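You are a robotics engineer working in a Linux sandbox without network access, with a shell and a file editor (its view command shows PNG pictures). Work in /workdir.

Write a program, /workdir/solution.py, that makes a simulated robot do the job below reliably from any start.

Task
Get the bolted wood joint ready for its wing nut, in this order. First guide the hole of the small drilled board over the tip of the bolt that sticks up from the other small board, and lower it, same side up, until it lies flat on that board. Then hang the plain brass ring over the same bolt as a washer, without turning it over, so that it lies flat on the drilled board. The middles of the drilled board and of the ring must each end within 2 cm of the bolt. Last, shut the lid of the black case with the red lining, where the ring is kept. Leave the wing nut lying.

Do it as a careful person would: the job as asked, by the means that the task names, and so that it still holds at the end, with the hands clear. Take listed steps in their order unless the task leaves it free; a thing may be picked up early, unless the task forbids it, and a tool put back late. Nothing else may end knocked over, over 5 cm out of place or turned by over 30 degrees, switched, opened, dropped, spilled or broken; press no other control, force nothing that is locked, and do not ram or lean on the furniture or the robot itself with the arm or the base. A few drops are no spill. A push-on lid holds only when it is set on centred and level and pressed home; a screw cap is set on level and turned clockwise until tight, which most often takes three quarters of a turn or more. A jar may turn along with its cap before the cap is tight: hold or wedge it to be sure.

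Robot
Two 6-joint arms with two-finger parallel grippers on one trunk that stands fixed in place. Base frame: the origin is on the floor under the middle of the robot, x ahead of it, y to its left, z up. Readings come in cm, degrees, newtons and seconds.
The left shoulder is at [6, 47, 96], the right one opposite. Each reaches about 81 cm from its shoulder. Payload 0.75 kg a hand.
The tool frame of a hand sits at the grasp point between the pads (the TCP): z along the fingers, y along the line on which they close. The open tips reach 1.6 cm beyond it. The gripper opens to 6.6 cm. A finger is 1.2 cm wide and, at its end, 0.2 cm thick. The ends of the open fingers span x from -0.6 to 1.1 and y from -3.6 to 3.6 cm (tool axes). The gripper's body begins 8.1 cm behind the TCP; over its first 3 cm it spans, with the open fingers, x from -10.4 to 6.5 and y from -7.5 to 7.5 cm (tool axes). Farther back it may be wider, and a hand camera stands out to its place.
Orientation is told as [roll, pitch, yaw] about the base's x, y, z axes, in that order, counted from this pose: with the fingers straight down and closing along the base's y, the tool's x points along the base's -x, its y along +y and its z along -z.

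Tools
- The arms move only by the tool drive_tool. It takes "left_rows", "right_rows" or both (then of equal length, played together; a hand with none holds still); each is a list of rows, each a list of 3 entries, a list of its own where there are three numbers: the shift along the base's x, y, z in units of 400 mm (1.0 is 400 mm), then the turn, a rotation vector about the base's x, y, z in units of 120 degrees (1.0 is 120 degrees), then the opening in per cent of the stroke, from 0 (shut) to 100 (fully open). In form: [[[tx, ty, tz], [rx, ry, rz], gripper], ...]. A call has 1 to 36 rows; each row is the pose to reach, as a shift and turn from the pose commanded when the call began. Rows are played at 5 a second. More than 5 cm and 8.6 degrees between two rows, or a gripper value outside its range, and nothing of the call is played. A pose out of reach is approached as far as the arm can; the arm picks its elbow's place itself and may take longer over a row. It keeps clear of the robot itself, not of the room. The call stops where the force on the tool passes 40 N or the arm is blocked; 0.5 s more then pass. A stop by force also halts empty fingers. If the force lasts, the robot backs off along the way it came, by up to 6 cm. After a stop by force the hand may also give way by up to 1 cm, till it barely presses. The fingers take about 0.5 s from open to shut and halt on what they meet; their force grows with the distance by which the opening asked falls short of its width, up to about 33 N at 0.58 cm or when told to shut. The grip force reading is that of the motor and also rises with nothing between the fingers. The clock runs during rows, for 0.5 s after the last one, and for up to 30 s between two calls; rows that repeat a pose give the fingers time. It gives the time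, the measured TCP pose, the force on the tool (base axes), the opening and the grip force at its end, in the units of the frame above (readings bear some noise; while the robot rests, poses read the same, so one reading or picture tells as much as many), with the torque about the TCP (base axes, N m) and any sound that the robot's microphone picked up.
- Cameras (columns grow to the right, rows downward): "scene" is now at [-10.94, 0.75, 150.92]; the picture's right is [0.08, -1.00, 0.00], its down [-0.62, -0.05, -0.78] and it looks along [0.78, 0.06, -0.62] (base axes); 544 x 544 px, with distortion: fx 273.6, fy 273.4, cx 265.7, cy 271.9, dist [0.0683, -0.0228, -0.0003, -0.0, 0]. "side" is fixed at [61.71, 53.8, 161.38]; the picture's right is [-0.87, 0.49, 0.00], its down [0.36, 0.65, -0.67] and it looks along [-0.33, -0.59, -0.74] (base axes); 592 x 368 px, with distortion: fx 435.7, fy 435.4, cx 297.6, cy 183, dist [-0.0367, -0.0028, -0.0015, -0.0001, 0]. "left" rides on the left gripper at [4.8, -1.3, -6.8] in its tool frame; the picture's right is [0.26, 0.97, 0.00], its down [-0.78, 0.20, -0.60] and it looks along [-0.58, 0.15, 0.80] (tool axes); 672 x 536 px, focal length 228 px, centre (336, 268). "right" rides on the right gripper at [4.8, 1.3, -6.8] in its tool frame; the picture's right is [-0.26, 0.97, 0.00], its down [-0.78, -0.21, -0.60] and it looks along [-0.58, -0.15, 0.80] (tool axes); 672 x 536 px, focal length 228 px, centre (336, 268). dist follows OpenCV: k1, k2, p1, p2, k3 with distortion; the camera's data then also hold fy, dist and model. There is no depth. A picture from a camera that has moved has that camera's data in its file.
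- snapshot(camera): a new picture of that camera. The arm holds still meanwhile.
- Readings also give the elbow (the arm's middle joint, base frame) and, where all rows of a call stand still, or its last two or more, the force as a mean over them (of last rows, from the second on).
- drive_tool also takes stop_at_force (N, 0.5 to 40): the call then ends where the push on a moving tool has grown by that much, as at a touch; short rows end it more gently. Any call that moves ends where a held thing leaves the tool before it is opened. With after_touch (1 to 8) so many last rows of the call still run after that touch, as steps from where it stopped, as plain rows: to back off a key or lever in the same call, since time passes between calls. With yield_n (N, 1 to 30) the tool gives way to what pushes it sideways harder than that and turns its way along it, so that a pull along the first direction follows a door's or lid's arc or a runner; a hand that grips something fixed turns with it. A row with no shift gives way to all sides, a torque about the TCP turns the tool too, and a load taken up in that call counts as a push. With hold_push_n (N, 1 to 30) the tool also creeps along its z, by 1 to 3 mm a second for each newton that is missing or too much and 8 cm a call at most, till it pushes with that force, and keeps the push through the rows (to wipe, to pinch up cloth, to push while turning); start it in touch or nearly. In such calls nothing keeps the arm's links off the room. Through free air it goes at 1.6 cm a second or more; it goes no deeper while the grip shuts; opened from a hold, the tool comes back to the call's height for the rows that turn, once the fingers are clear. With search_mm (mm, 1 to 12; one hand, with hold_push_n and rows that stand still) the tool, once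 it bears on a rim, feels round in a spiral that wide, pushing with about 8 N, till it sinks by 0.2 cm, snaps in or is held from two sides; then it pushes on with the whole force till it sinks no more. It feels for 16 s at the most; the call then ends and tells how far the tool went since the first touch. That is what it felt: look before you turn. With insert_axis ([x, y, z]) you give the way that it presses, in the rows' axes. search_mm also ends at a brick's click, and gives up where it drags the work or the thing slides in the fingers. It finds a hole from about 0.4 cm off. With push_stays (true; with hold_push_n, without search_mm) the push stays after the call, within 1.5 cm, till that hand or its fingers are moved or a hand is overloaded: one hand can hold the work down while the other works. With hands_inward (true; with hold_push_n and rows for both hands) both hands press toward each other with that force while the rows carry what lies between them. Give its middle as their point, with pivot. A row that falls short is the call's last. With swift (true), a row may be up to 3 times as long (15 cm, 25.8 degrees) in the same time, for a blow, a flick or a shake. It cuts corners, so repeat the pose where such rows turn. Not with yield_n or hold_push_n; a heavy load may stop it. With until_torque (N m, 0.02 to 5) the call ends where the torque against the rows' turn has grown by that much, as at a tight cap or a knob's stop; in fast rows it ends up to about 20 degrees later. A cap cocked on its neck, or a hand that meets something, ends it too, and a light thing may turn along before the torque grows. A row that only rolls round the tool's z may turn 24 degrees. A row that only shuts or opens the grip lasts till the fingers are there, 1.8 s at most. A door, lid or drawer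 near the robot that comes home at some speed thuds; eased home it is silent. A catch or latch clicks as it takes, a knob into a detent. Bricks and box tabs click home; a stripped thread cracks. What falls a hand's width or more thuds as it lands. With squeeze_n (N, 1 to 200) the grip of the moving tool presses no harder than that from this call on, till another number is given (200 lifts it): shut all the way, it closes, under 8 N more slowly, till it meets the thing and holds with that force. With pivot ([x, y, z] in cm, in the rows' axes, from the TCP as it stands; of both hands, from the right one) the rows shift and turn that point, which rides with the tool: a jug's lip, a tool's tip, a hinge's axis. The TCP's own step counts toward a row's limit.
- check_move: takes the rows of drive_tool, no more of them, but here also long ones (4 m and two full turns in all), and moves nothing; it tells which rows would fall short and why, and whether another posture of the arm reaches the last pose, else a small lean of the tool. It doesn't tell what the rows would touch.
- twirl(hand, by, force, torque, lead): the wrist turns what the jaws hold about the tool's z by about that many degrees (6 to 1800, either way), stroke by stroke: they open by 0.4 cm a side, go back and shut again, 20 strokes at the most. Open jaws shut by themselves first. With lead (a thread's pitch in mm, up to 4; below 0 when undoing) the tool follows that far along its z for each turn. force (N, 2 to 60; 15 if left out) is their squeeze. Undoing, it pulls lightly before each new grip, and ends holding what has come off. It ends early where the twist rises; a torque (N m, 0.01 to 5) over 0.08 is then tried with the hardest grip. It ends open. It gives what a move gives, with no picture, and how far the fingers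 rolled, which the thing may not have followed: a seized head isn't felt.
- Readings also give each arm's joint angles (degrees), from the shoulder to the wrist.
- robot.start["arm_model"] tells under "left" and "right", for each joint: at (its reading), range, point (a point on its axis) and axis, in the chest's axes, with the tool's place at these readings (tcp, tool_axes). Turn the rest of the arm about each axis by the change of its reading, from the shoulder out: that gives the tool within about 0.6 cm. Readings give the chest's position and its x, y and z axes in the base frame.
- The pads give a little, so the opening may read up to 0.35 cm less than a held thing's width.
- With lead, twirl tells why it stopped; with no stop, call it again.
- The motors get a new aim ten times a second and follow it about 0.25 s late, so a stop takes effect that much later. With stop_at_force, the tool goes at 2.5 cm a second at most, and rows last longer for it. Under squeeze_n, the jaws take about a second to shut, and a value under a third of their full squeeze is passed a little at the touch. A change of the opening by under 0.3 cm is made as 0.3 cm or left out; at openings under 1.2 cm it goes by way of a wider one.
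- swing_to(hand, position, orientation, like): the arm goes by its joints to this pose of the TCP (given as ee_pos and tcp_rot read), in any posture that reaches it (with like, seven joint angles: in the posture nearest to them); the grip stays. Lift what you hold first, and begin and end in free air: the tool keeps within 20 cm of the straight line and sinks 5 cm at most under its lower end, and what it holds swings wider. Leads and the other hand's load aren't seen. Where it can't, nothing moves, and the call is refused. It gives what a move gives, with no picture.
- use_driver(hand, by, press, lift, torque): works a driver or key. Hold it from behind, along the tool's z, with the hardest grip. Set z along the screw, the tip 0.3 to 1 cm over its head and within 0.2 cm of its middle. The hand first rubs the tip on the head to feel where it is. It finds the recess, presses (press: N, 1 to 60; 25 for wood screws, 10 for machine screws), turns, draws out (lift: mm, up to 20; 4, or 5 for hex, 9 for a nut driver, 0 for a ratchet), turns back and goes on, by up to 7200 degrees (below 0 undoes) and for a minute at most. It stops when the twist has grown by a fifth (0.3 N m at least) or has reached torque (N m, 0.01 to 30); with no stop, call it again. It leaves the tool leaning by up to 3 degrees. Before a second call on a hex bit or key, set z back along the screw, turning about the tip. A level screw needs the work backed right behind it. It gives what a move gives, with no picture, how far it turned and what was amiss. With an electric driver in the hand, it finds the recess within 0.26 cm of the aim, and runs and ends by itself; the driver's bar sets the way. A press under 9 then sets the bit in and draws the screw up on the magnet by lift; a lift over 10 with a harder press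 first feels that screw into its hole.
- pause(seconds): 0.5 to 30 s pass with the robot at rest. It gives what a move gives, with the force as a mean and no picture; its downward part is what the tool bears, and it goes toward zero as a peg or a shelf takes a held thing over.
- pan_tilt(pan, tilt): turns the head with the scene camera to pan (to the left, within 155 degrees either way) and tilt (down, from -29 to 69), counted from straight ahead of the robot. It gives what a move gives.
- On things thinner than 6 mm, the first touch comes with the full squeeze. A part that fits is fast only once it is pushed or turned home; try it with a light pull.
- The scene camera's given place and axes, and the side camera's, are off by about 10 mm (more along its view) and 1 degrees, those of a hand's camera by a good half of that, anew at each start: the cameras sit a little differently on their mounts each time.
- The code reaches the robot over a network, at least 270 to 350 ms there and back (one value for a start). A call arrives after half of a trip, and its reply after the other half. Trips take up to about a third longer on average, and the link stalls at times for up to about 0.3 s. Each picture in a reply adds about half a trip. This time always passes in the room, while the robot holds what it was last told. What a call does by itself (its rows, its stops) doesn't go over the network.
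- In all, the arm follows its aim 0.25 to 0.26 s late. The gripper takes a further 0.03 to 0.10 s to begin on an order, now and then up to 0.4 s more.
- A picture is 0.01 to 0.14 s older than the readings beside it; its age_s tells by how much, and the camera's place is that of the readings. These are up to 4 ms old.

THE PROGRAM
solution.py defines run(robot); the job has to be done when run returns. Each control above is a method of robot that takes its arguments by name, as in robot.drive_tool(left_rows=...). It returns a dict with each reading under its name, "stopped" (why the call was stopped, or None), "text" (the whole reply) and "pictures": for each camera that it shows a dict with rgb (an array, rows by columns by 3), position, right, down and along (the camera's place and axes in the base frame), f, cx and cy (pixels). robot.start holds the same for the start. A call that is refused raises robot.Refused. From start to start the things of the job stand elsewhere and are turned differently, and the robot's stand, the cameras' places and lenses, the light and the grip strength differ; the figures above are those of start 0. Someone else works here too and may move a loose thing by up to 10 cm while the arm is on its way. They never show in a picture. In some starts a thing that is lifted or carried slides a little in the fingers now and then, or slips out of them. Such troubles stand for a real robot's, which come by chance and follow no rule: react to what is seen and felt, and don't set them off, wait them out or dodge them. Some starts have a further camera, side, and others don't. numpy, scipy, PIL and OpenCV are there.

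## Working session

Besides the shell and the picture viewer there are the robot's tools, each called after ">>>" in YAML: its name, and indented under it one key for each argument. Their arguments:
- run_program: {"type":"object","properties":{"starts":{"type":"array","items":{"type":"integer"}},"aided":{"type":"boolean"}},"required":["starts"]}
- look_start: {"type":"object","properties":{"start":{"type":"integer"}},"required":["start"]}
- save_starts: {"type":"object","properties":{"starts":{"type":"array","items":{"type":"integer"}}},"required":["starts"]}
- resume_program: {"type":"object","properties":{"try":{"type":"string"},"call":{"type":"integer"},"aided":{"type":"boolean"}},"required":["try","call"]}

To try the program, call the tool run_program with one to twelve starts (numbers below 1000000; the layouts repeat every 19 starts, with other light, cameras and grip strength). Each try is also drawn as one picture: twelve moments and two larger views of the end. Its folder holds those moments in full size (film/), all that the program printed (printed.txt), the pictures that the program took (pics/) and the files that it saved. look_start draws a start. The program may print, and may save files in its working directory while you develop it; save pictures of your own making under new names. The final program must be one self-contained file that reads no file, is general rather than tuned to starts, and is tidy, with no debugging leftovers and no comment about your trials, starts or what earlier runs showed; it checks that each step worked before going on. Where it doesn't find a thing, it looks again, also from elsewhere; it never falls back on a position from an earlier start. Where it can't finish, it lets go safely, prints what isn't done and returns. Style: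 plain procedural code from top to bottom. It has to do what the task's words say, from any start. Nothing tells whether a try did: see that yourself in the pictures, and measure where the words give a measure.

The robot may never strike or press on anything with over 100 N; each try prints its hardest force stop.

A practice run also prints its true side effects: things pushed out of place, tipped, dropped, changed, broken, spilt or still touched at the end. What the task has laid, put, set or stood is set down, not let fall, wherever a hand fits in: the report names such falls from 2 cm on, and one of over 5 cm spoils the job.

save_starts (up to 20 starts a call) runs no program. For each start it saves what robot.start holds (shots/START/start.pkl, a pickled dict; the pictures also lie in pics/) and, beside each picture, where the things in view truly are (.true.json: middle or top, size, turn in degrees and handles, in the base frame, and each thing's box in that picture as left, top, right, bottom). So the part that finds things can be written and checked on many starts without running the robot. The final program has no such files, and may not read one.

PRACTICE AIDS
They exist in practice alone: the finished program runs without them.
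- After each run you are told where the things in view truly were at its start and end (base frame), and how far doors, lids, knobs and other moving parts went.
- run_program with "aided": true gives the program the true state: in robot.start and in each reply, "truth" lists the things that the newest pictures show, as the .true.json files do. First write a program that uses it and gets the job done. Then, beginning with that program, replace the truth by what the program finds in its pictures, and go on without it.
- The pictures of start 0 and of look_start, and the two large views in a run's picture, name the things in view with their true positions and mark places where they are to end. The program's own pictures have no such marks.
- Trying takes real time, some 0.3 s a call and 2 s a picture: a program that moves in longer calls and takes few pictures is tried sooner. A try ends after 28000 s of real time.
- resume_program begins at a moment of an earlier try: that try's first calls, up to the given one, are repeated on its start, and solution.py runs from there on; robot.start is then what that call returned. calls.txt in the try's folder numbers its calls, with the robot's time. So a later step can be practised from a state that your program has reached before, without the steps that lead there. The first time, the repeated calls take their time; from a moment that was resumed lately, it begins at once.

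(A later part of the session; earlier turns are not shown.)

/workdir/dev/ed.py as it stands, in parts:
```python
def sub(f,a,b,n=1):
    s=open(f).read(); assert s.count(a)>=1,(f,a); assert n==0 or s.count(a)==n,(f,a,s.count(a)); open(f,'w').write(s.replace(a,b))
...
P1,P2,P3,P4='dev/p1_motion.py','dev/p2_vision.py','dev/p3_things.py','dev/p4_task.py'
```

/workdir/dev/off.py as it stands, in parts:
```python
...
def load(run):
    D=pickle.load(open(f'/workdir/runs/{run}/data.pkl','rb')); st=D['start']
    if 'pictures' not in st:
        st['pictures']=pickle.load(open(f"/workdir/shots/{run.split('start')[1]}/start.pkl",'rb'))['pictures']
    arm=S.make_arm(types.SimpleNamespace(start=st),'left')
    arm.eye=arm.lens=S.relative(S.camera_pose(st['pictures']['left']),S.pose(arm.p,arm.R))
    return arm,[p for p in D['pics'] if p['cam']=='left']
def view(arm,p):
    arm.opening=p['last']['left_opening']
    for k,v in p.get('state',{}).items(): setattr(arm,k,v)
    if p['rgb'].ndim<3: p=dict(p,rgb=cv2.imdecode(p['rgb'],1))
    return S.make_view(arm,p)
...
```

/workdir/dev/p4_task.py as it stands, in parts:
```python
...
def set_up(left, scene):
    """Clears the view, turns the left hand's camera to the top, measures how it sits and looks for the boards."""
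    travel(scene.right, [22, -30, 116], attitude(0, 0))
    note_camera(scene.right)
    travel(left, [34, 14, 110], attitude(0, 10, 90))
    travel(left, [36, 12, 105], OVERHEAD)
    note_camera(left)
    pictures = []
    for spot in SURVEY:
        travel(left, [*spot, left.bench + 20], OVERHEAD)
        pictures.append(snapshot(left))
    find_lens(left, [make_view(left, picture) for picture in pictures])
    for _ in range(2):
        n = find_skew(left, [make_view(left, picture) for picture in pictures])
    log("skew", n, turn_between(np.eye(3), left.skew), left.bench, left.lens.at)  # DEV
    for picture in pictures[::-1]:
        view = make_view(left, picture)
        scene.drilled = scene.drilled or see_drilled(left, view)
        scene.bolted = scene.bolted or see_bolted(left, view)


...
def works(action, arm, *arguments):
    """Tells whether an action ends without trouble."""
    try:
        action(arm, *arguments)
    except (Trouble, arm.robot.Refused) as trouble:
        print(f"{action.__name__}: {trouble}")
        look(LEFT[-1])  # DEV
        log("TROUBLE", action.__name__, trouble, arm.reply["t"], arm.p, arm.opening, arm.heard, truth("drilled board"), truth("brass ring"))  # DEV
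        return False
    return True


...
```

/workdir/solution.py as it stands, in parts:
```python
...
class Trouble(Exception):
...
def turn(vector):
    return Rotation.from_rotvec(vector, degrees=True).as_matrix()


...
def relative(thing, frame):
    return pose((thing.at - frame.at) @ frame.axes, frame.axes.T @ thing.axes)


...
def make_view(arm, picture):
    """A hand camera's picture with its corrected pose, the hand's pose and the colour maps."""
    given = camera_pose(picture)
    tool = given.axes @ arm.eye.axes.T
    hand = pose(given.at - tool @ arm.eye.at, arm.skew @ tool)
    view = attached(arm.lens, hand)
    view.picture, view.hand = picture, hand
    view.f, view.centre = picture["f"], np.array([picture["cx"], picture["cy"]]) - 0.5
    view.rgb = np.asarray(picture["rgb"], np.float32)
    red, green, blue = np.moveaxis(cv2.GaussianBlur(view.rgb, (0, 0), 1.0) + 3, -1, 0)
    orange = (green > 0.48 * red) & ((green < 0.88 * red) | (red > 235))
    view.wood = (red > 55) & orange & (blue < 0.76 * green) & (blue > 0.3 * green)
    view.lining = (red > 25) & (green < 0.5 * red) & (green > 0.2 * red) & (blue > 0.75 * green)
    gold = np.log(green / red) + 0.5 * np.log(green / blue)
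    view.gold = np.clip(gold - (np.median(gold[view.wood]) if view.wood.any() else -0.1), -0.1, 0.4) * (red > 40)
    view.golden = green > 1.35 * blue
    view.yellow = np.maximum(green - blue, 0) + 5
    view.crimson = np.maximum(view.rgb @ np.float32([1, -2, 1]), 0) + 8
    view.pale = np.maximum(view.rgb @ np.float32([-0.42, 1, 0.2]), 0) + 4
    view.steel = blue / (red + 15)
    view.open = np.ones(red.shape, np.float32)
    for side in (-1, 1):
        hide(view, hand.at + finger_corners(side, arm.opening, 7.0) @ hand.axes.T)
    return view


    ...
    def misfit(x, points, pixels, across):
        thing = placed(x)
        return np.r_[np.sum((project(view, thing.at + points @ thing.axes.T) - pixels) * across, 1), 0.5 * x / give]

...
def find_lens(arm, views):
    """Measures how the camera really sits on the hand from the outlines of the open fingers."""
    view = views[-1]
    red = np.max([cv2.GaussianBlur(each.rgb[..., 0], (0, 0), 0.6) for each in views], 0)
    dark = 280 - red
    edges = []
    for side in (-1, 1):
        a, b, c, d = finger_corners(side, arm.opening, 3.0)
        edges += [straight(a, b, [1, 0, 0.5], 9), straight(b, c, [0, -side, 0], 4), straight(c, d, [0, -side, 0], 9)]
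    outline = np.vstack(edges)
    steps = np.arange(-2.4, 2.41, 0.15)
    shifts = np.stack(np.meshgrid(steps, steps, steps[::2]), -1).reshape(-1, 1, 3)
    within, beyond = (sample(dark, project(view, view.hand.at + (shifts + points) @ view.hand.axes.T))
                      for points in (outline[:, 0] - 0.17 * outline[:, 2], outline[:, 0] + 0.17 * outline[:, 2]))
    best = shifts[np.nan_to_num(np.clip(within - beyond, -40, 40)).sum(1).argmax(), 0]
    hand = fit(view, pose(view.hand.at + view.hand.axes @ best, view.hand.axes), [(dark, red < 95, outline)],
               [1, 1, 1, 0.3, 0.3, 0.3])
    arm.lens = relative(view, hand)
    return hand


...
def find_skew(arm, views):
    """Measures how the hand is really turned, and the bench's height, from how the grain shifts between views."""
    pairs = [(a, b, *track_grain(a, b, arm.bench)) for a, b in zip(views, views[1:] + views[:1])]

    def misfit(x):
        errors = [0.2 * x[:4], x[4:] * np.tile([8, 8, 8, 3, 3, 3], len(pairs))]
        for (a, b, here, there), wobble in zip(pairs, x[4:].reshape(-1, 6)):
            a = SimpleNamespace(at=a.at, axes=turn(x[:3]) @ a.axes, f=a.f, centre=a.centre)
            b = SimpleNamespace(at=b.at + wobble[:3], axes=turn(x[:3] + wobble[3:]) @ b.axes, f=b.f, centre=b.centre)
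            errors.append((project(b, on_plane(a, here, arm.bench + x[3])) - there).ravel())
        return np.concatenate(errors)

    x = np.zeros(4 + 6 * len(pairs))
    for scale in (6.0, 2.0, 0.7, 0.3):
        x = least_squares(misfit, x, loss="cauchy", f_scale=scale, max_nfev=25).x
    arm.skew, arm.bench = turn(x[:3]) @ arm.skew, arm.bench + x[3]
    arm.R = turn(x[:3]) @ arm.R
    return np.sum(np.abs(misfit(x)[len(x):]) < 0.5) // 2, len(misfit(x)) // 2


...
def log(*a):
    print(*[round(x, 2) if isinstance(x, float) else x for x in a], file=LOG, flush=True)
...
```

```bash
cd /workdir; cat dev/p4_task.py | sed -n 290,520p; cat dev/dbg.py; cat build.sh; cat dev/ed.py
```

```text
        heading = clear_heading(arm, view, scene.bolted)
        log("bolt", scene.bolted.at, scene.bolted.mark, heading)  # DEV
        tip = thread(arm, np.r_[scene.bolted.mark[:2], top + BOLT_HEIGHT], heading)
        if tip is not None:
            scene.joint = pose(np.r_[tip[:2], top + BOARD_THICKNESS], turn(UP * heading))
            return set_down(arm, scene.joint.at, heading)
        rise(arm, height)
    raise Trouble("the bolt did not show through the hole")


def step_back(arm, joint, swing, back):
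    """Takes the empty hand to where it sees the joint and its bolt at a slant."""
    heading = least_heading(arm, joint.at) + swing
    travel(arm, joint.at - back * level(heading) + 9 * UP, attitude(heading, LEAN, 180))


def check_board(arm, scene):
    """Finds the drilled board and checks from close by that it lies on the other one with the bolt through it."""
    def see_anywhere(view):
        return see_drilled(arm, view) or see_joint(arm, view, scene.joint) or see_propped(arm, view)

    scene.drilled = None
    for standpoint in STANDPOINTS:
        if scene.joint is not None:
            step_back(arm, scene.joint, *standpoint)
        board = search(arm, see_anywhere, "the drilled board")
        if not board.bolt:
            scene.drilled = board
            break
        scene.joint = board
        if length(board.at - arm.p) < 14:
            return
    raise Trouble("the drilled board is not on the bolt")


# ---------------------------------------------------------------- the ring

def sight_case(arm):
    """Finds the open case and leaves the hand over its near corner; gives the case and the view."""
    height = arm.bench + CASE_HEIGHT
    rise(arm, arm.bench + 18)
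    red = search(arm, lambda view: lining_seen(view, height), "the case")
    for back, up in ((13, 13), (13, 13), (17, 15), (11, 17)):
        spot = red - back * level(least_heading(arm, red) + 4) + up * UP
        aim = spot + 7 * level(least_heading(arm, red))
        R = attitude(least_heading(arm, aim), lean_for(arm, [aim]), 180)
        travel(arm, within_reach(arm, spot, R), R)
        view = look(arm)
        case = find_case(view, height)
        if case is not None:
            return case, view
        again = lining_seen(view, height)
        red = red if again is None else again
    raise Trouble("the case was not found")


def take_ring(arm, ring, joint):
    """Grasps the ring across its outside with the fingertips."""
    def grasp(ring):
        heading = least_heading(arm, ring.at)
        R = attitude(heading, lean_for(arm, [ring.at, joint.at]), 180)
        return pose(ring.at - 0.18 * level(heading) - 0.5 * UP - R @ finger_corners(0, 0, 0)[2], R)

    ring = close_in(arm, ring, grasp, lambda view, last: find_ring(view, [last.at[2]], last), (4.5, 1.8, 0))
    log("  ring true", truth("brass ring") and ring.at - truth("brass ring")["centre"], arm.bench - 80)  # DEV
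    take(arm, pose(ring.at, np.eye(3)), 2 * RING_RADIUS)


def look_past_ring(arm):
    """Looks, follows the ring's slides in the fingers and masks it."""
    view = look(arm)
    ring = fit_ring(view, attached(arm.held, view.hand), [1, 0.1, 1, 0.1, 3, 0.01])
    log("  held ring", relative(ring, view.hand).at - arm.held.at, np.degrees(ring.axes[:2, 2]), ring.match)  # DEV
    if ring.match[0] > 0.6:
        arm.held.at = relative(ring, view.hand).at
    hide(view, attached(arm.held, view.hand).at + circle(RING_RADIUS, 0, 16)[:, 0])
    return view


def sight_joint(arm, joint):
    """Finds the joint again with the ring in hand: by its outline from above, or else by its bolt from the side."""
    carry(arm, joint.at + 4.5 * UP, least_heading(arm, joint.at) + 5)
    found = fit_board(look_past_ring(arm), joint, DRILLED_LENGTH)
    log("  joint below", found.at - joint.at, found.match, found.shown)  # DEV
    if agreement(found) > 0.6:
        return found
    return sight_from_side(arm, joint, see_joint, look_past_ring, joint.at[2] + 6)[0]


def hang_ring(arm, scene):
    """Takes the ring and lays it round the bolt."""
    scene.case, view = sight_case(arm)
    ring = find_ring(view, [scene.case.at[2] + RING_THICKNESS / 2])
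    if ring is None:
        ring = search(arm, lambda view: find_ring(view, arm.bench + RING_THICKNESS / 2 + np.array([0, 1.9, 3.8, 5])), "the ring")
    take_ring(arm, ring, scene.joint)
    rise(arm, max(arm.p[2] + 3, arm.bench + 9), step=0.8)
    scene.joint = sight_joint(arm, scene.joint)
    heading = least_heading(arm, scene.joint.at) + 5
    carry(arm, scene.joint.at + 4 * UP, heading)
    set_down(arm, scene.joint.at + RING_THICKNESS / 2 * UP, heading)


def check_ring(arm, scene):
    """Checks that the ring lies flat on the drilled board, round the bolt."""
    place = pose(scene.joint.at + RING_THICKNESS / 2 * UP, np.eye(3))
    for standpoint in STANDPOINTS:
        step_back(arm, scene.joint, *standpoint)
        ring = find_ring(look(arm), [place.at[2]], place)
        log("  ring laid", ring and ring.at - place.at)  # DEV
        if ring is not None and length((ring.at - place.at)[:2]) < RING_BORE and abs(ring.at[2] - place.at[2]) < 0.9:
            return
    raise Trouble("the ring is not round the bolt")


# ---------------------------------------------------------------- the lid

def watch_case(arm, case):
    """Takes the hand to the side of the case, out of the other hand's way, and looks at it."""
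    rise(arm, arm.bench + 18)
    travel(arm, np.r_[case.at[:2] + [-8, 30], arm.bench + 20], attitude(-28, 45, 180))
    return look(arm)


def on_lid(case, angle, along, out):
    """A point of the lid, opened by this angle: so far along from the hinge and so far out from its rim."""
    back = level(bearing(case.axes[:, 1] * np.sign(case.axes[:, 1] @ case.at)))
    aside = np.cross(UP, back)
    return case.at + LID_LENGTH / 2 * back + aside + turn(aside * angle) @ (out * UP - along * back)


def turn_to_lid(arm, case):
    """Takes the hand high in front of the case, its fingers set to close across the lid; gives the tool's axes."""
    hinge = on_lid(case, 0, 0, 0)
    back = hinge - on_lid(case, 0, 1, 0)
    down = attitude(bearing(hinge + 8 * back - arm.shoulder), 33)[:, 2]
    far = np.cross(down, np.cross(UP, back))
    far /= length(far)
    R = np.c_[np.cross(down, far), -far, down]
    rise(arm, hinge[2] + 20)
    travel(arm, hinge - 20 * back + 4 * np.cross(UP, back) + 27 * UP, R)
    return R


def sight_rim(arm, case):
    """Finds the case with this hand's own camera, and from its level rim how the hand is really turned."""
    heading = bearing(turn_to_lid(arm, case)[:, 2]) - 5
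    for along, out in ((17.5, 15), (20, 18), (15, 19)):
        travel(arm, on_lid(case, 0, along, out), attitude(heading, 33, 180))
        picture, found = snapshot(arm), case
        for _ in range(2):
            found = found and find_case(make_view(arm, picture), case.at[2], found)
            if found is not None:
                arm.skew = turn(-slant(found)) @ arm.skew
        log("  rim", found and (found.at - case.at, slant(found), found.at - truth("red-lined case")["centre"]), turn_between(np.eye(3), arm.skew))  # DEV
        if found is not None:
            return pose(np.r_[found.at[:2], (found.at[2] + case.at[2]) / 2], turn(UP * bearing(found.axes[:, 0])))
    raise Trouble("the case was not found")


def straddle_lid(arm, case, R):
    """Sinks the open fingers over the lid's edge, and tries farther or nearer where one of them lands on it."""
    back = on_lid(case, 0, 0, 0) - on_lid(case, 0, 1, 0)
    start = on_lid(case, LID_OPEN, LID_LENGTH, LID_DEPTH) + 2 * back - 2 * UP - 1.6 * R[:, 2] + STROKE / 2 * R[:, 1]
    for shift in (0, 1.5, -1.5, 3):
        travel(arm, start + shift * back + 6 * UP, R)
        go(arm, start + shift * back, R, step=0.6, rest=1)
        log("  straddle", shift, arm.p - start)  # DEV
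        if arm.p[2] < start[2] + 1.2:
            return pose(case.at + shift * back, case.axes)
        rise(arm, start[2] + 6)
    raise Trouble("the fingers did not go over the lid")


def ease_down(arm, case, R):
    """Tips the lid with the far finger and lets it down on the near one."""
    back, down, far = on_lid(case, 0, 0, 0) - on_lid(case, 0, 1, 0), R[:, 2], -R[:, 1]
    for angle in (95, 82, 70):
        go(arm, on_lid(case, angle, LID_LENGTH, LID_DEPTH) + 1.2 * down - STROKE / 2 * far, R, step=1.0)
    for angle in (45, 30, 15):
        go(arm, on_lid(case, angle, LID_LENGTH, 0) + 0.4 * down + STROKE / 2 * far, R, step=1.0)
    go(arm, arm.p - 3.5 * back - 0.5 * UP, R, step=0.4)
    travel(arm, arm.p + 4 * UP, R)


def press_home(arm, case):
    """Presses on the lid's front with shut fingers, harder and harder, till its catch clicks."""
    arm.grip = 0
    R = attitude(bearing(case.at - arm.shoulder), 10)
    travel(arm, on_lid(case, 0, LID_LENGTH - 1.8, LID_DEPTH + 2.5) - 1.6 * R[:, 2], R)
    for shift in [1.5] + [0.6] * 18:
        if "click" in arm.heard or not push(arm, -shift * UP):
            break
        log("  press", arm.p, arm.reply["right_wrist_force"], arm.heard)  # DEV
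    push(arm, 14 * UP, 12)


def shut_lid(arm, scene):
    """Shuts the lid with this hand while the left one watches."""
    view = watch_case(scene.left, scene.case)
    log("  open", stands_open(view, scene.case))  # DEV
    if not scene.lowered or stands_open(view, scene.case):
        arm.grip = 100
        scene.case = sight_rim(arm, scene.case)
        R = turn_to_lid(arm, scene.case)
        scene.case = straddle_lid(arm, scene.case, R)
        ease_down(arm, scene.case, R)
        scene.lowered = True
        if stands_open(look(scene.left), scene.case):
            raise Trouble("the lid did not come down")
    press_home(arm, scene.case)


def check_lid(arm, scene):
    """Checks that the catch has clicked and that no lining shows."""
    if "click" not in arm.heard or stands_open(look(scene.left), scene.case):
        raise Trouble("the lid is not shut")


def run(robot):
    left, right = make_arm(robot, "left"), make_arm(robot, "right")
    dev_start(robot, left)  # DEV
    scene = SimpleNamespace(left=left, right=right, drilled=None, bolted=None, joint=None, case=None, lowered=False)
    steps = [("putting the drilled board on the bolt", mount_board, check_board, left),
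             ("hanging the ring on the bolt", hang_ring, check_ring, left),
             ("shutting the lid", shut_lid, check_lid, right)]
    if works(set_up, left, scene):
        while steps and achieve(*steps[0][1:], scene):
            steps.pop(0)
    if steps:
        print("Not done:", ", ".join(step[0] for step in steps))


import pickle, time, sys
PICS = []
MOVES = []
LOG = None
np.set_printoptions(precision=2, suppress=True, linewidth=220, legacy='1.25')
def log(*a):
    print(*[round(x, 2) if isinstance(x, float) else x for x in a], file=LOG, flush=True)
LEFT = []
def dev_start(robot, left):
    global LOG
    LEFT.append(left)
    LOG = open('log.txt', 'w')
def snapshot(arm):
    r = arm.robot.snapshot(camera=arm.name)
    f = sys._getframe(1)
    while f.f_code.co_name in ('look', 'look_past_board', 'look_past_ring'): f = f.f_back
    p = dict(r['pictures'][arm.name]); p['cam'] = arm.name; p['tag'] = f.f_code.co_name
    p['read'] = {k: v for k, v in r.items() if k != 'pictures'}
    p['last'] = {k: v for k, v in arm.reply.items() if k != 'pictures'}
    p['state'] = {k: getattr(arm, k) for k in ('skew', 'bench', 'lens', 'eye', 'held') if hasattr(arm, k)}
    q = dict(p); q['rgb'] = cv2.imencode('.png', np.asarray(p['rgb']), [cv2.IMWRITE_PNG_COMPRESSION, 1])[1]
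    PICS.append(q)
    log(f"  [pic {len(PICS) - 1} {p['tag']}] t={arm.reply['t']}")
    return p
def truth(name):
    for p in PICS[::-1]:
        for t in p['read'].get('truth', []):
            if t['name'] == name:
                return t
def dev_offset():
    a, b = truth('drilled board'), truth('board with bolt')
    return a and b and ('true', np.array(b['centre']) - a['centre'] + [0, 0, 4.05], a['tilt'])
def dump(robot):
    start = dict(robot.start); start['pictures'] = {k: {a: b for a, b in v.items() if a != 'rgb'} for k, v in start.get('pictures', {}).items()}
    pickle.dump(dict(pics=PICS, start=start, moves=MOVES), open('data.pkl', 'wb'))
    del PICS[:], MOVES[:]
_run = run
def run(robot):
    try:
        _run(robot)
    finally:
        dump(robot)
#!/bin/bash
# development build
cd /workdir; cat dev/p[0-9]_*.py dev/dbg.py ${1:+dev/$1.py} > solution.py; python3 -m pyflakes solution.py 2>/dev/null | head; python3 -c "import ast;ast.parse(open('/workdir/solution.py').read())"
def sub(f,a,b,n=1):
    s=open(f).read(); assert s.count(a)>=1,(f,a); assert n==0 or s.count(a)==n,(f,a,s.count(a)); open(f,'w').write(s.replace(a,b))
def between(f,a,b,new):
    s=open(f).read(); i=s.index(a); j=s.index(b,i+1); open(f,'w').write(s[:i]+new+s[j:])
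P1,P2,P3,P4='dev/p1_motion.py','dev/p2_vision.py','dev/p3_things.py','dev/p4_task.py'
```

```bash
cd /workdir; ls runs | tail -15; cat dev/lg.sh; dev/lg.sh 018_start42 "hover|bolt|tip|lower" 200 | head -80
```

```text
017_start39
017_start41
017_start44
018_start42
018_start45
018_start46
018_start47
018_start48
018_start49
018_start50
018_start51
018_start53
018_start54
018_start55
018_start56
#!/bin/bash
# lg.sh run [pattern]
awk '/\[pic/{p=$2; next} {print p, $0}' /workdir/runs/$1/log.txt | grep -E "${2:-.}" | cut -c1-${3:-150}
12 bolt [38.33  4.57 81.93] [38.25  5.22 82.65] -25.69
13     tip [-0.02 -0.04  0.14  0.12] 148.65 168.37 33.44 94.52
13   hover 2.0 [ 0.07 -0.33  2.19] [ 0.19  0.02 -0.  ] ('true', array([ 0.1 ,  0.  , -2.05]), 1)
14     tip [-0.02 -0.04  0.04 -0.  ] 150.21 168.62 27.25 176.47
14   hover 1.1 [-0.07 -0.03  1.03] [ 0.03 -0.02 -0.  ] ('true', array([ 0.  ,  0.  , -0.95]), 0)
15     tip [-0.03 -0.05 -0.19 -0.09] 142.33 138.77 26.96 155.15
15   hover 2.0 [-0.   -0.21  1.98] [-0.21  0.01 -0.  ] ('true', array([-0.3 ,  0.  , -1.85]), 0)
16     tip [-0.02 -0.04 -0.1  -0.07] 180.89 160.29 33.68 188.5
16   hover 1.1 [ 0.04 -0.07  1.04] [-0.11 -0.02 -0.  ] ('true', array([-0.2 ,  0.  , -0.85]), 0)
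17     tip [-0.03 -0.05 -0.18 -0.24] 160.87 140.02 35.36 164.1
17   hover 2.0 [ 0.05 -0.15  1.98] [-0.27 -0.14 -0.  ] ('true', array([-0.3 , -0.2 , -1.85]), 0)
18     tip [-0.02 -0.04  0.04 -0.06] 169.15 185.35 30.71 189.66
18   hover 1.1 [-0.02  0.02  0.97] [ 0.   -0.06 -0.  ] ('true', array([-0.1 , -0.1 , -0.85]), 1)
19     tip [-0.03 -0.05 -0.08 -0.18] 147.36 144.8 33.17 164.79
19   hover 2.0 [-0.   -0.13  2.03] [-0.16 -0.14 -0.  ] ('true', array([-0.2 , -0.1 , -1.85]), 0)
20     tip [-0.02 -0.05 -0.13 -0.21] 143.55 109.6 21.75 185.26
20   hover 1.1 [0.12 0.1  1.11] [-0.21 -0.13 -0.  ] ('true', array([-0.2 , -0.1 , -0.95]), 0)
21     tip [-0.02 -0.04  0.09  0.12] 170.05 167.48 30.27 157.17
21   hover 0.85 [-0.11 -0.12  0.64] [ 0.13  0.07 -0.  ] ('true', array([ 0.1 ,  0.1 , -0.45]), 0)
22     tip [-0.02 -0.04 -0.17  0.19] 158.78 147.29 26.87 133.49
22   hover 0.65 [ 0.07 -0.22  0.71] [-0.07  0.24 -0.  ] ('true', array([-0.1 ,  0.2 , -0.55]), 0)
23     tip [-0.02 -0.04 -0.21  0.12] 165.59 138.22 28.01 153.57
23   hover 0.5 [ 0.09 -0.2   0.53] [-0.14  0.2  -0.  ] ('true', array([-0.2 ,  0.2 , -0.35]), 0)
24     tip [-0.02 -0.04 -0.06 -0.03] 152.83 160.11 32.07 150.35
24   hover 2.0 [-0.06 -0.22  2.04] [-0.06  0.   -0.  ] ('true', array([-0.1 ,  0.  , -1.85]), 0)
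25     tip [-0.02 -0.04 -0.07  0.05] 150.91 154.15 26.56 168.65
25   hover 1.1 [-0.03 -0.11  1.08] [-0.04  0.07 -0.  ] ('true', array([-0.1 ,  0.1 , -0.95]), 0)
26     tip [-0.03 -0.05 -0.12 -0.21] 153.02 144.3 35.91 164.83
26   hover 2.0 [ 0.01 -0.09  2.03] [-0.21 -0.14 -0.  ] ('true', array([-0.3 , -0.2 , -1.85]), 1)
27     tip [-0.02 -0.04 -0.11  0.01] 166.08 159.12 27.86 178.56
27   hover 1.1 [ 0.03 -0.08  1.01] [-0.1   0.06 -0.  ] ('true', array([-0.2 ,  0.  , -0.85]), 0)
28     tip [-0.02 -0.05 -0.23 -0.2 ] 146.21 125.84 30.29 159.49
28   hover 2.0 [ 0.07 -0.13  2.01] [-0.3  -0.08 -0.  ] ('true', array([-0.4 , -0.1 , -1.85]), 0)
29     tip [-0.02 -0.04 -0.09  0.02] 156.51 147.63 25.09 181.37
29   hover 1.1 [ 0.05 -0.12  0.92] [-0.07  0.06 -0.  ] ('true', array([-0.1 ,  0.  , -0.75]), 0)
29   lower 0.11 ('true', array([-0.1 ,  0.  , -0.75]), 0)
37   lower 0.45 ('true', array([-0.1 ,  0.  ,  4.35]), 0)
```

```bash
cd /workdir; dev/lg.sh 018_start51 "close|TROUBLE|board|pic" 200 | head -50; for s in 42 45 46 47 48 49 50 51 53 54 55 56; do echo == $s; dev/lg.sh 018_start$s "rim|straddle|joint below|ring laid" 220 | grep -v pic; done
```

```text
4     board 14.0 0 [38.9  20.94 81.52] -0.34 [1.   0.67 1.   1.   0.75] [1. 1. 1. 1. 1.] 1.39
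4     board 16.0 4.3 [45.5  10.22 81.55] -0.31 [1. 1. 1. 1.] [1.   0.67 1.   1.  ] 0.17
5     board 14.0 0 [38.78 21.02 81.52] -0.34 [1.   1.   1.   1.   0.58] [1. 1. 1. 1. 1.] 1.86
5   close 11 [38.78 21.02 81.52] [0. 0.] [-0.12 -0.19 -0.47]
6     board 14.0 0 [45.9  24.82 81.55] -0.31 [1. 1. 0. 0. 1.] [0.83 0.75 0.33 0.   1.  ] 1.16
6     board 14.0 0 [45.9  24.82 81.55] -0.31 [1. 1. 0. 0. 1.] [0.83 0.75 0.33 0.   1.  ] 1.16
6     board 14.0 0 [46.05 24.9  81.25] -0.61 [0.   0.17 0.   0.   1.  ] [0.83 1.   1.   0.67 1.  ] 1.18
7 TROUBLE mount_board the hand could not close in 30.2 [37.7  21.03 86.32] 6.6  {'name': 'drilled board', 'centre': [46.1, 24.6, 80.9], 'size': [5.0, 14.0, 1.9], 'yaw': -91.0, 'tilt': 0, 'foot_top_z':
8     board 14.0 0 [45.87 24.68 81.54] -0.32 [1.   1.   1.   1.   0.67] [1.   0.92 0.67 1.   1.  ] 1.14
9 TROUBLE check_board the drilled board is not on the bolt 37.1 [37.75 20.9  94.08] 6.6  {'name': 'drilled board', 'centre': [46.1, 24.6, 80.9], 'size': [5.0, 14.0, 1.9], 'yaw': -91.0, 'tilt': 0, 'foo
10     board 14.0 0 [45.96 24.64 81.64] -0.22 [1.   0.92 0.67 1.   0.67] [1. 1. 1. 1. 1.] 1.84
10   close 11 [45.96 24.64 81.64] [0. 0.] [-0.06  0.05 -0.33]
11     board 14.0 0 [45.88 24.7  81.61] -0.25 [1.   1.   1.   1.   0.67] [1. 1. 1. 1. 1.] 2.05
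11   close 5 [45.88 24.7  81.61] [0. 0.] [0.   0.06 0.24]
12     board 14.0 0 [45.86 24.72 81.62] -0.24 [1.   1.   1.   1.   0.58] [1. 1. 1. 1. 1.] 1.9
12   close 2.2 [45.86 24.72 81.62] [0. 0.] [ 0.06 -0.02  0.04]
13     board 14.0 0 [45.84 24.74 81.63] -0.24 [0.9  0.83 1.   1.   0.67] [0.83 1.   1.   1.   1.  ] 1.7
13   close 0 [45.84 24.74 81.63] [0. 0.] [ 0.01 -0.01 -0.12]
15     board 16.0 4.3 [45.72 10.13 81.6 ] -0.03 [1.   0.89 1.   0.  ] [0.83 0.75 1.   0.  ] 0.29
19     board 14.0 2.4 [45.74 10.1  83.54] 0.01 [1. 1. 1. 1.] [1. 1. 1. 1.] 0.17
22   close 4.5 [ 37.82 -10.29  85.5 ] [-0.06 -0.13] [ 0.11 -0.2   0.76]
23   close 1.8 [ 37.8  -10.3   85.54] [-0.38 -0.26] [-0.02 -0.05 -0.08]
24   close 0 [ 37.8  -10.26  85.56] [-0.8  -0.64] [ 0.01  0.01 -0.03]
== 42
37   joint below [-0.37 -0.13 -0.03] [1. 1. 1. 1.] [0.42 0.42 1.   1.  ]
39   ring laid [ 0.55 -0.31  0.18]
41   rim (array([ 1.09,  1.05, -0.76]), array([ 0.02,  0.03, -0.  ]), array([ 0.03, -0.19,  2.35])) [-0.76 -1.18  0.  ]
41   straddle 0 [-0.12 -0.01  0.3 ]
== 45
21   joint below [ 0.1  -0.01  0.1 ] [0.5 1.  1.  1. ] [0.33 0.58 1.   1.  ]
23   ring laid [ 0.05 -0.47  0.18]
25   rim (array([ 0.39, -0.03, -0.46]), array([ 0.01, -0.  ,  0.  ]), array([-0.12,  0.14,  2.09])) [-0.91 -0.19  0.  ]
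25   straddle 0 [0.07 0.14 0.45]
== 46
24   joint below [-0.07 -0.01 -0.02] [1. 1. 1. 1.] [0.42 0.58 1.   1.  ]
26   ring laid [ 0.12 -0.25  0.19]
28   rim (array([-1.12,  0.33,  1.36]), array([-0.02, -0.04,  0.  ]), array([-0.48,  0.95,  3.64])) [0.68 1.98 0.  ]
28   straddle 0 [-0.24 -0.15 -0.16]
== 47
20   joint below [0.34 0.2  0.01] [0.5 1.  1.  1. ] [0.33 0.58 1.   1.  ]
22   ring laid [-0.28 -0.35  0.27]
24   rim (array([-0.01, -0.38, -0.4 ]), array([-0.08, -0.04,  0.  ]), array([0.57, 0.35, 1.9 ])) [ 3.4   1.47 -0.  ]
24   straddle 0 [-0.33 -0.28  0.12]
== 48
28   joint below [ 0.04 -0.06 -0.03] [0.6 1.  1.  1. ] [0.42 0.42 1.   1.  ]
30   ring laid [ 0.21 -0.28  0.25]
32   rim (array([-0.33, -0.59, -0.36]), array([ 0.05,  0.1 , -0.  ]), array([ 0.17, -0.68,  1.7 ])) [-0.47 -1.95  0.  ]
32   straddle 0 [-0.2  -0.06  0.21]
== 49
23   joint below [-0.11  0.06 -0.03] [1. 1. 1. 1.] [0.33 0.67 1.   1.  ]
25   ring laid [ 0.28 -0.25  0.13]
27   rim (array([ 0.17,  0.31, -0.1 ]), array([ 0.1 ,  0.13, -0.  ]), array([-0.16, -0.17,  2.36])) [-1.97 -3.1   0.  ]
27   straddle 0 [-0.23 -0.01  0.18]
== 50
21   joint below [0.01 0.03 0.02] [0.75 1.   1.   1.  ] [0.33 0.5  1.   1.  ]
23   ring laid [ 0.26 -0.23  0.23]
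25   rim (array([1.11, 0.47, 1.22]), array([-0.02,  0.  ,  0.  ]), array([0.71, 0.03, 3.45])) [ 1.12 -0.53 -0.  ]
25   straddle 0 [-0.1  -0.14  0.49]
== 51
25   joint below [0.07 0.   0.05] [1.   1.   0.83 1.  ] [0.42 0.58 1.   1.  ]
27   ring laid [ 0.4  -0.18 -0.04]
29   rim (array([ 0.07, -0.48,  0.83]), array([ 0.04,  0.05, -0.  ]), array([-0.04, -0.42,  3.34])) [-1.08 -1.03 -0.  ]
29   straddle 0 [-0.16 -0.13 -0.15]
== 53
22   joint below [0.08 0.12 0.06] [0.75 1.   1.   1.  ] [0.33 0.58 1.   1.  ]
24   ring laid [ 0.25 -0.17  0.06]
26   rim (array([ 0.53,  0.1 , -0.59]), array([-0.04, -0.04,  0.  ]), array([-0.07, -0.49,  2.04])) [1.09 1.24 0.  ]
26   straddle 0 [-0.   -0.14  0.14]
== 54
25   joint below [0.17 0.16 0.22] [1. 1. 1. 1.] [0.33 0.67 1.   1.  ]
27   ring laid [-0.13 -0.3  -0.05]
29   rim (array([2.34, 0.91, 0.78]), array([ 0.04,  0.01, -0.  ]), array([-0.35, -0.34,  3.46])) [-2.16 -0.36 -0.  ]
29   straddle 0 [-0.26 -0.16  0.13]
== 55
22   joint below [ 0.11 -0.09  0.2 ] [0.5 1.  1.  1. ] [0.33 0.5  1.   1.  ]
24   ring laid [ 0.14 -0.19  0.12]
26   rim (array([ 0.29, -1.12,  0.24]), array([ 0.01, -0.01,  0.  ]), array([ 0.4 , -0.23,  2.37])) [-0.39  0.6   0.  ]
26   straddle 0 [-0.29 -0.16 -0.03]
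== 56
29   joint below [ 0.51  0.38 -0.02] [0.5 1.  1.  1. ] [0.33 0.67 1.   1.  ]
31   ring laid [-0.48 -0.38  0.24]
33   rim (array([-0.2 , -2.39, -0.59]), array([ 0.15,  0.21, -0.  ]), array([ 0.68, -1.25,  1.89])) [-1.86 -2.47 -0.  ]
33   straddle 0 [-0.35 -0.35  0.43]
```

```bash
cd /workdir; grep -l "slipped" runs/*/log.txt | while read f; do echo $f; grep -B8 "slipped" $f | grep -E "pic|grip|TROUBLE" | cut -c1-140 | tail -5; done
```

```text
runs/015_start29/log.txt
  [pic 9 close_in] t=44.1
  grip 4.94
  [pic 10 take_board] t=46.6
  [pic 11 works] t=49.6
TROUBLE mount_board the thing slipped out of the fingers 49.6 [48.61 11.72 88.12] 0.0  {'name': 'drilled board', 'centre': [49.2, 10.9, 80.9
runs/015_start34/log.txt
  [pic 46 sight_bolt] t=163.0
  [pic 47 sight_bolt] t=165.4
  [pic 48 sight_bolt] t=169.6
  [pic 49 works] t=173.4
TROUBLE mount_board the thing slipped out of the fingers 173.4 [57.98  9.18 88.91] 0.0  {'name': 'drilled board', 'centre': [57.8, 7.4, 80.9
runs/015_start36/log.txt
  [pic 79 hover] t=262.1
  [pic 80 works] t=265.5
TROUBLE mount_board the thing slipped out of the fingers 265.5 [50.59 16.39 91.44] 0.0  {'name': 'drilled board', 'centre': [49.9, 14.0, 82.
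runs/016_start31/log.txt
  [pic 8 close_in] t=36.1
  grip 4.94
  [pic 9 take_board] t=38.6
  [pic 10 works] t=42.1
TROUBLE mount_board the thing slipped out of the fingers 42.1 [37.7  22.87 89.99] 0.0  {'name': 'drilled board', 'centre': [38.2, 23.9, 80.9
runs/016_start38/log.txt
  [pic 9 close_in] t=38.1
  grip 4.94
  [pic 10 take_board] t=40.5
  [pic 11 works] t=43.7
TROUBLE mount_board the thing slipped out of the fingers 43.7 [38.95 25.28 90.09] 0.0  {'name': 'drilled board', 'centre': [39.8, 25.2, 80.9
runs/017_start41/log.txt
  [pic 12 close_in] t=46.3
  grip 4.94
  [pic 13 take_board] t=48.8
  [pic 14 works] t=51.6
TROUBLE mount_board the thing slipped out of the fingers 51.6 [37.07 19.1  88.35] 0.0  {'name': 'drilled board', 'centre': [37.4, 18.9, 80.9
```

```bash
cd /workdir; ls runs/018_start42; cat runs/018_start42/printed.txt; ls dev; python3 - <<'E'
import json,glob
for s in (0,3,7):
    f=sorted(glob.glob(f'shots/{s}/pics/*scene.true.json'))[0]
    for t in json.load(open(f)) if isinstance(json.load(open(f)),list) else json.load(open(f)).get('things'):
        print(t)
E
```

```text
calls.txt
data.pkl
film
film.png
log.txt
pics
printed.txt
solution.py
an1.py
an2.py
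an3.py
ba.py
dbg.py
ed.py
exp1.py
exp2.py
exp3.py
exp4.py
exp5.py
exp6.py
exp7.py
exp8.py
fing.py
lg.sh
lib0.py
off.py
old_p4_012.txt
old_p4_014.txt
old_p4_015.txt
p1_motion.py
p2_vision.py
p3_things.py
p4_task.py
show.py
t1.py
t10.py
t11.py
t12.py
t13.py
t14.py
t2.py
t20.pkl
t20.py
t21.py
t22.py
t23.py
t24.py
t25.py
t26.py
t27.py
t28.py
t29.py
t3.py
t30.py
t31.py
t32.py
t4.py
t5.py
t6.py
t7.py
t8.py
t9.py
tr.sh
vis0.py
{'name': 'drilled board', 'centre': [39.1, 24.4, 80.9], 'size': [5.0, 14.0, 1.9], 'yaw': -90.0, 'tilt': 0, 'foot_top_z': [80.0, 81.9], 'box': [192, 329, 222, 372]}
{'name': 'board with bolt', 'centre': [44.4, 6.4, 83.1], 'size': [16.0, 5.0, 6.2], 'yaw': 22.0, 'tilt': 0, 'foot_top_z': [80.0, 86.2], 'box': [255, 317, 285, 364]}
{'name': 'brass ring', 'centre': [37.9, -10.3, 85.4], 'size': [5.5, 5.6, 1.1], 'yaw': -90.0, 'tilt': 0, 'foot_top_z': [84.9, 86.0], 'box': [318, 344, 337, 361]}
{'name': 'red-lined case lid', 'centre': [52.7, -15.4, 92.2], 'handles': [[53.9, -15.4, 100.1]], 'moves': 'turns', 'axis': [0.05, 1.0, 0.0], 'pivot': [49.7, -15.2, 85.0], 'now': 104.0, 'shut_open': [0.0, 104.0], 'box': [307, 273, 380, 326]}
{'name': 'cleaner spray trigger', 'centre': [41.7, -30.1, 102.6], 'moves': 'turns', 'axis': [-0.74, 0.67, 0.0], 'pivot': [41.3, -30.6, 104.8], 'now': -0.0, 'shut_open': [0.0, 22.0], 'box': [412, 301, 426, 310]}
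{'name': 'buffing pad', 'centre': [37.9, -10.3, 82.9], 'size': [5.6, 5.6, 5.0], 'yaw': -90.0, 'tilt': 0, 'foot_top_z': [80.4, 85.4], 'box': [316, 347, 337, 363]}
{'name': 'weed control spray trigger', 'centre': [50.9, -29.5, 102.6], 'moves': 'turns', 'axis': [-0.74, 0.67, 0.0], 'pivot': [50.5, -30.0, 104.8], 'now': -0.0, 'shut_open': [0.0, 22.0]}
{'name': 'cleaner spray bottle', 'centre': [39.3, -32.8, 93.5], 'size': [11.2, 6.3, 27.0], 'yaw': -132.0, 'tilt': 0, 'foot_top_z': [80.0, 107.0], 'box': [387, 287, 459, 383]}
{'name': 'red-lined case', 'centre': [42.0, -14.8, 82.5], 'size': [20.4, 15.4, 5.0], 'yaw': -93.0, 'tilt': 0, 'foot_top_z': [80.0, 85.0], 'box': [304, 318, 384, 382]}
{'name': 'coiled black cable', 'centre': [43.8, -18.4, 81.6], 'corners': [[47.5, -17.5, 82.2], [43.2, -14.1, 81.4], [40.1, -19.9, 82.4], [43.7, -23.0, 80.7]], 'top_z': 82.8, 'box': [335, 333, 370, 359]}
{'name': 'weed control spray bottle', 'centre': [48.5, -32.2, 93.5], 'size': [11.2, 6.3, 27.0], 'yaw': -132.0, 'tilt': 0, 'foot_top_z': [80.0, 107.0], 'box': [377, 263, 436, 347]}
{'name': 'glue bottle cap', 'centre': [30.8, -48.3, 91.1], 'size': [2.2, 2.2, 1.6], 'yaw': -150.0, 'tilt': 0, 'foot_top_z': [90.3, 91.9], 'box': [499, 373, 516, 386]}
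{'name': 'wing nut', 'centre': [57.0, 13.0, 81.0], 'size': [4.1, 1.7, 2.1], 'yaw': -90.0, 'tilt': 0, 'foot_top_z': [80.0, 82.1], 'box': [249, 306, 259, 312]}
{'name': 'small screwdriver', 'centre': [52.7, 31.2, 82.0], 'size': [15.0, 1.8, 1.8], 'yaw': -2.0, 'tilt': 152, 'foot_top_z': [79.6, 84.3], 'box': [189, 294, 205, 332]}
{'name': 'glue bottle', 'centre': [30.8, -48.3, 86.2], 'size': [4.2, 4.2, 10.8], 'yaw': -150.0, 'tilt': 0, 'foot_top_z': [80.8, 91.6], 'box': [476, 378, 512, 411]}
{'name': 'smoked plastic case lid', 'centre': [69.9, -12.2, 104.3], 'handles': [[60.7, -12.1, 102.9]], 'moves': 'turns', 'axis': [0.01, 1.0, 0.0], 'pivot': [79.0, -12.2, 102.5], 'now': -0.0, 'shut_open': [0.0, 100.0], 'box': [294, 219, 374, 255]}
{'name': 'drilled board', 'centre': [37.3, 19.0, 80.9], 'size': [5.0, 14.0, 1.9], 'yaw': -90.0, 'tilt': 0, 'foot_top_z': [80.0, 81.9], 'box': [164, 275, 182, 313]}
{'name': 'board with bolt', 'centre': [39.6, 4.6, 83.1], 'size': [16.0, 5.0, 6.2], 'yaw': -95.0, 'tilt': 0, 'foot_top_z': [80.0, 86.2], 'box': [191, 270, 237, 290]}
{'name': 'brass ring', 'centre': [37.9, -15.3, 85.4], 'size': [5.5, 5.6, 1.1], 'yaw': -90.0, 'tilt': 0, 'foot_top_z': [84.9, 86.0], 'box': [262, 260, 276, 271]}
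{'name': 'red-lined case lid', 'centre': [52.7, -20.4, 92.2], 'handles': [[53.9, -20.4, 100.1]], 'moves': 'turns', 'axis': [0.05, 1.0, 0.0], 'pivot': [49.7, -20.2, 85.0], 'now': 104.0, 'shut_open': [0.0, 104.0], 'box': [243, 200, 300, 244]}
{'name': 'cleaner spray trigger', 'centre': [41.7, -35.1, 102.6], 'moves': 'turns', 'axis': [-0.74, 0.67, 0.0], 'pivot': [41.3, -35.6, 104.8], 'now': -0.0, 'shut_open': [0.0, 22.0], 'box': [321, 207, 330, 218]}
{'name': 'weed control spray trigger', 'centre': [50.9, -34.5, 102.6], 'moves': 'turns', 'axis': [-0.74, 0.67, 0.0], 'pivot': [50.5, -35.0, 104.8], 'now': -0.0, 'shut_open': [0.0, 22.0], 'box': [309, 191, 317, 202]}
{'name': 'cleaner spray bottle', 'centre': [39.3, -37.8, 93.5], 'size': [11.2, 6.3, 27.0], 'yaw': -132.0, 'tilt': 0, 'foot_top_z': [80.0, 107.0], 'box': [309, 197, 350, 269]}
{'name': 'buffing pad', 'centre': [37.9, -15.3, 82.9], 'size': [5.6, 5.6, 5.0], 'yaw': -90.0, 'tilt': 0, 'foot_top_z': [80.4, 85.4], 'box': [261, 262, 276, 274]}
{'name': 'weed control spray bottle', 'centre': [48.5, -37.2, 93.5], 'size': [11.2, 6.3, 27.0], 'yaw': -132.0, 'tilt': 0, 'foot_top_z': [80.0, 107.0], 'box': [300, 182, 336, 249]}
{'name': 'red-lined case', 'centre': [42.0, -19.8, 82.5], 'size': [20.4, 15.4, 5.0], 'yaw': -93.0, 'tilt': 0, 'foot_top_z': [80.0, 85.0], 'box': [248, 238, 309, 284]}
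{'name': 'coiled black cable', 'centre': [43.8, -23.4, 81.6], 'corners': [[47.5, -22.5, 82.2], [43.2, -19.1, 81.4], [40.1, -24.9, 82.4], [43.7, -28.0, 80.7]], 'top_z': 82.8, 'box': [272, 248, 297, 266]}
{'name': 'glue bottle cap', 'centre': [30.8, -53.3, 91.1], 'size': [2.2, 2.2, 1.6], 'yaw': -150.0, 'tilt': 0, 'foot_top_z': [90.3, 91.9], 'box': [377, 246, 386, 253]}
{'name': 'wing nut', 'centre': [57.0, 8.0, 81.0], 'size': [4.1, 1.7, 2.1], 'yaw': -90.0, 'tilt': 0, 'foot_top_z': [80.0, 82.1], 'box': [196, 245, 206, 251]}
{'name': 'small screwdriver', 'centre': [52.7, 26.2, 82.0], 'size': [15.0, 1.8, 1.8], 'yaw': -2.0, 'tilt': 152, 'foot_top_z': [79.6, 84.3], 'box': [149, 246, 155, 280]}
{'name': 'smoked plastic case lid', 'centre': [69.9, -17.2, 104.3], 'handles': [[60.7, -17.1, 102.9]], 'moves': 'turns', 'axis': [0.01, 1.0, 0.0], 'pivot': [79.0, -17.2, 102.5], 'now': -0.0, 'shut_open': [0.0, 100.0], 'box': [217, 153, 284, 190]}
{'name': 'pliers handle', 'centre': [48.7, 28.6, 80.4], 'moves': 'turns', 'axis': [0.0, 0.0, 1.0], 'pivot': [53.2, 28.7, 80.4], 'now': 0.0, 'shut_open': [0.0, 30.0], 'box': [140, 257, 150, 297]}
{'name': 'drilled board', 'centre': [39.6, 23.1, 80.9], 'size': [5.0, 14.0, 1.9], 'yaw': -90.0, 'tilt': 0, 'foot_top_z': [80.0, 81.9], 'box': [202, 279, 226, 315]}
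{'name': 'board with bolt', 'centre': [44.6, 13.0, 83.1], 'size': [16.0, 5.0, 6.2], 'yaw': -173.0, 'tilt': 0, 'foot_top_z': [80.0, 86.2], 'box': [237, 270, 253, 306]}
{'name': 'brass ring', 'centre': [37.9, -10.3, 85.4], 'size': [5.5, 5.6, 1.1], 'yaw': -90.0, 'tilt': 0, 'foot_top_z': [84.9, 86.0], 'box': [304, 294, 320, 307]}
{'name': 'red-lined case lid', 'centre': [52.7, -15.4, 92.2], 'handles': [[53.9, -15.4, 100.1]], 'moves': 'turns', 'axis': [0.05, 1.0, 0.0], 'pivot': [49.7, -15.2, 85.0], 'now': 104.0, 'shut_open': [0.0, 104.0], 'box': [296, 232, 366, 279]}
{'name': 'cleaner spray trigger', 'centre': [41.7, -30.1, 102.6], 'moves': 'turns', 'axis': [-0.74, 0.67, 0.0], 'pivot': [41.3, -30.6, 104.8], 'now': -0.0, 'shut_open': [0.0, 22.0]}
{'name': 'weed control spray trigger', 'centre': [50.9, -29.5, 102.6], 'moves': 'turns', 'axis': [-0.74, 0.67, 0.0], 'pivot': [50.5, -30.0, 104.8], 'now': -0.0, 'shut_open': [0.0, 22.0]}
{'name': 'cleaner spray bottle', 'centre': [39.3, -32.8, 93.5], 'size': [11.2, 6.3, 27.0], 'yaw': -132.0, 'tilt': 0, 'foot_top_z': [80.0, 107.0], 'box': [362, 250, 426, 325]}
{'name': 'buffing pad', 'centre': [37.9, -10.3, 82.9], 'size': [5.6, 5.6, 5.0], 'yaw': -90.0, 'tilt': 0, 'foot_top_z': [80.4, 85.4], 'box': [303, 296, 320, 309]}
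{'name': 'weed control spray bottle', 'centre': [48.5, -32.2, 93.5], 'size': [11.2, 6.3, 27.0], 'yaw': -132.0, 'tilt': 0, 'foot_top_z': [80.0, 107.0], 'box': [356, 228, 401, 296]}
{'name': 'red-lined case', 'centre': [42.0, -14.8, 82.5], 'size': [20.4, 15.4, 5.0], 'yaw': -93.0, 'tilt': 0, 'foot_top_z': [80.0, 85.0], 'box': [292, 273, 359, 324]}
{'name': 'coiled black cable', 'centre': [43.8, -18.4, 81.6], 'corners': [[47.5, -17.5, 82.2], [43.2, -14.1, 81.4], [40.1, -19.9, 82.4], [43.7, -23.0, 80.7]], 'top_z': 82.8, 'box': [320, 285, 349, 307]}
{'name': 'glue bottle cap', 'centre': [30.8, -48.3, 91.1], 'size': [2.2, 2.2, 1.6], 'yaw': -150.0, 'tilt': 0, 'foot_top_z': [90.3, 91.9], 'box': [453, 317, 466, 327]}
{'name': 'glue bottle', 'centre': [30.8, -48.3, 86.2], 'size': [4.2, 4.2, 10.8], 'yaw': -150.0, 'tilt': 0, 'foot_top_z': [80.8, 91.6], 'box': [432, 321, 462, 347]}
{'name': 'smoked plastic case lid', 'centre': [69.9, -12.1, 104.3], 'handles': [[60.7, -12.1, 102.9]], 'moves': 'turns', 'axis': [0.01, 1.0, 0.0], 'pivot': [79.0, -12.2, 102.5], 'now': -0.0, 'shut_open': [0.0, 100.0], 'box': [287, 181, 363, 218]}
{'name': 'smoked plastic case', 'centre': [70.0, -12.1, 101.0], 'size': [24.5, 18.0, 3.0], 'yaw': -90.0, 'tilt': 0, 'foot_top_z': [99.5, 102.5], 'box': [287, 212, 359, 225]}
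{'name': 'wing nut', 'centre': [57.0, 13.0, 81.0], 'size': [4.1, 1.7, 2.1], 'yaw': -90.0, 'tilt': 0, 'foot_top_z': [80.0, 82.1], 'box': [245, 261, 255, 266]}
```

```bash
cd /workdir; cp -r dev/p4_task.py dev/old_p4_018.txt; python3 - <<'E'
import sys; sys.path.insert(0,'dev')
from ed import *
sub(P4,'''        n = find_skew(left, [make_view(left, picture) for picture in pictures])
    log("skew", n, turn_between''','''        find_skew(left, [make_view(left, picture) for picture in pictures])
    log("skew", turn_between''')
sub(P2,'''    arm.R = turn(x[:3]) @ arm.R
    return np.sum(np.abs(misfit(x)[len(x):]) < 0.5) // 2, len(misfit(x)) // 2
''','''    arm.R = turn(x[:3]) @ arm.R
''')
sub(P2,'''    arm.lens = relative(view, hand)
    return hand
''','''    arm.lens = relative(view, hand)
''')
sub(P2,'''    view.picture, view.hand = picture, hand
''','''    view.hand = hand
    view.picture = picture  # DEV
''')
sub(P4,'''    except (Trouble, arm.robot.Refused) as trouble:''','''    except (Trouble, arm.robot.Refused, ValueError, cv2.error) as trouble:''')
s=open(P1).read()
open(P1,'w').write('''"""Readies a bolted wood joint for its wing nut.

The left hand puts the drilled board over the bolt and lays the brass ring on it, steered by its own camera.
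The right hand then lets the case's lid down and presses it home. Lengths are in cm, angles in degrees.
"""

'''+s)
E
cat > final.sh <<'E'
#!/bin/bash
cd /workdir; cat dev/p[0-9]_*.py | grep -v '# DEV$' > solution.py; python3 -m pyflakes solution.py; python3 -c "import ast;ast.parse(open('/workdir/solution.py').read())"; wc -l solution.py
E
chmod +x final.sh; ./final.sh; grep -n "log(\|truth\|DEV" solution.py; awk 'length>135' solution.py
```

```text
1105 solution.py
240:    gold = np.log(green / red) + 0.5 * np.log(green / blue)
378:        grey = np.log(view.rgb.sum(2) + 10)
428:    maps = np.dstack([np.log(cv2.GaussianBlur(view.pale, (0, 0), 0.8)), view.wood]) * view.open[..., None]
450:    image = (np.minimum(view.steel, 0.8) if bolt else -np.log(view.rgb[..., 0] + 10)) * view.open
python3.13: No module named pyflakes
```

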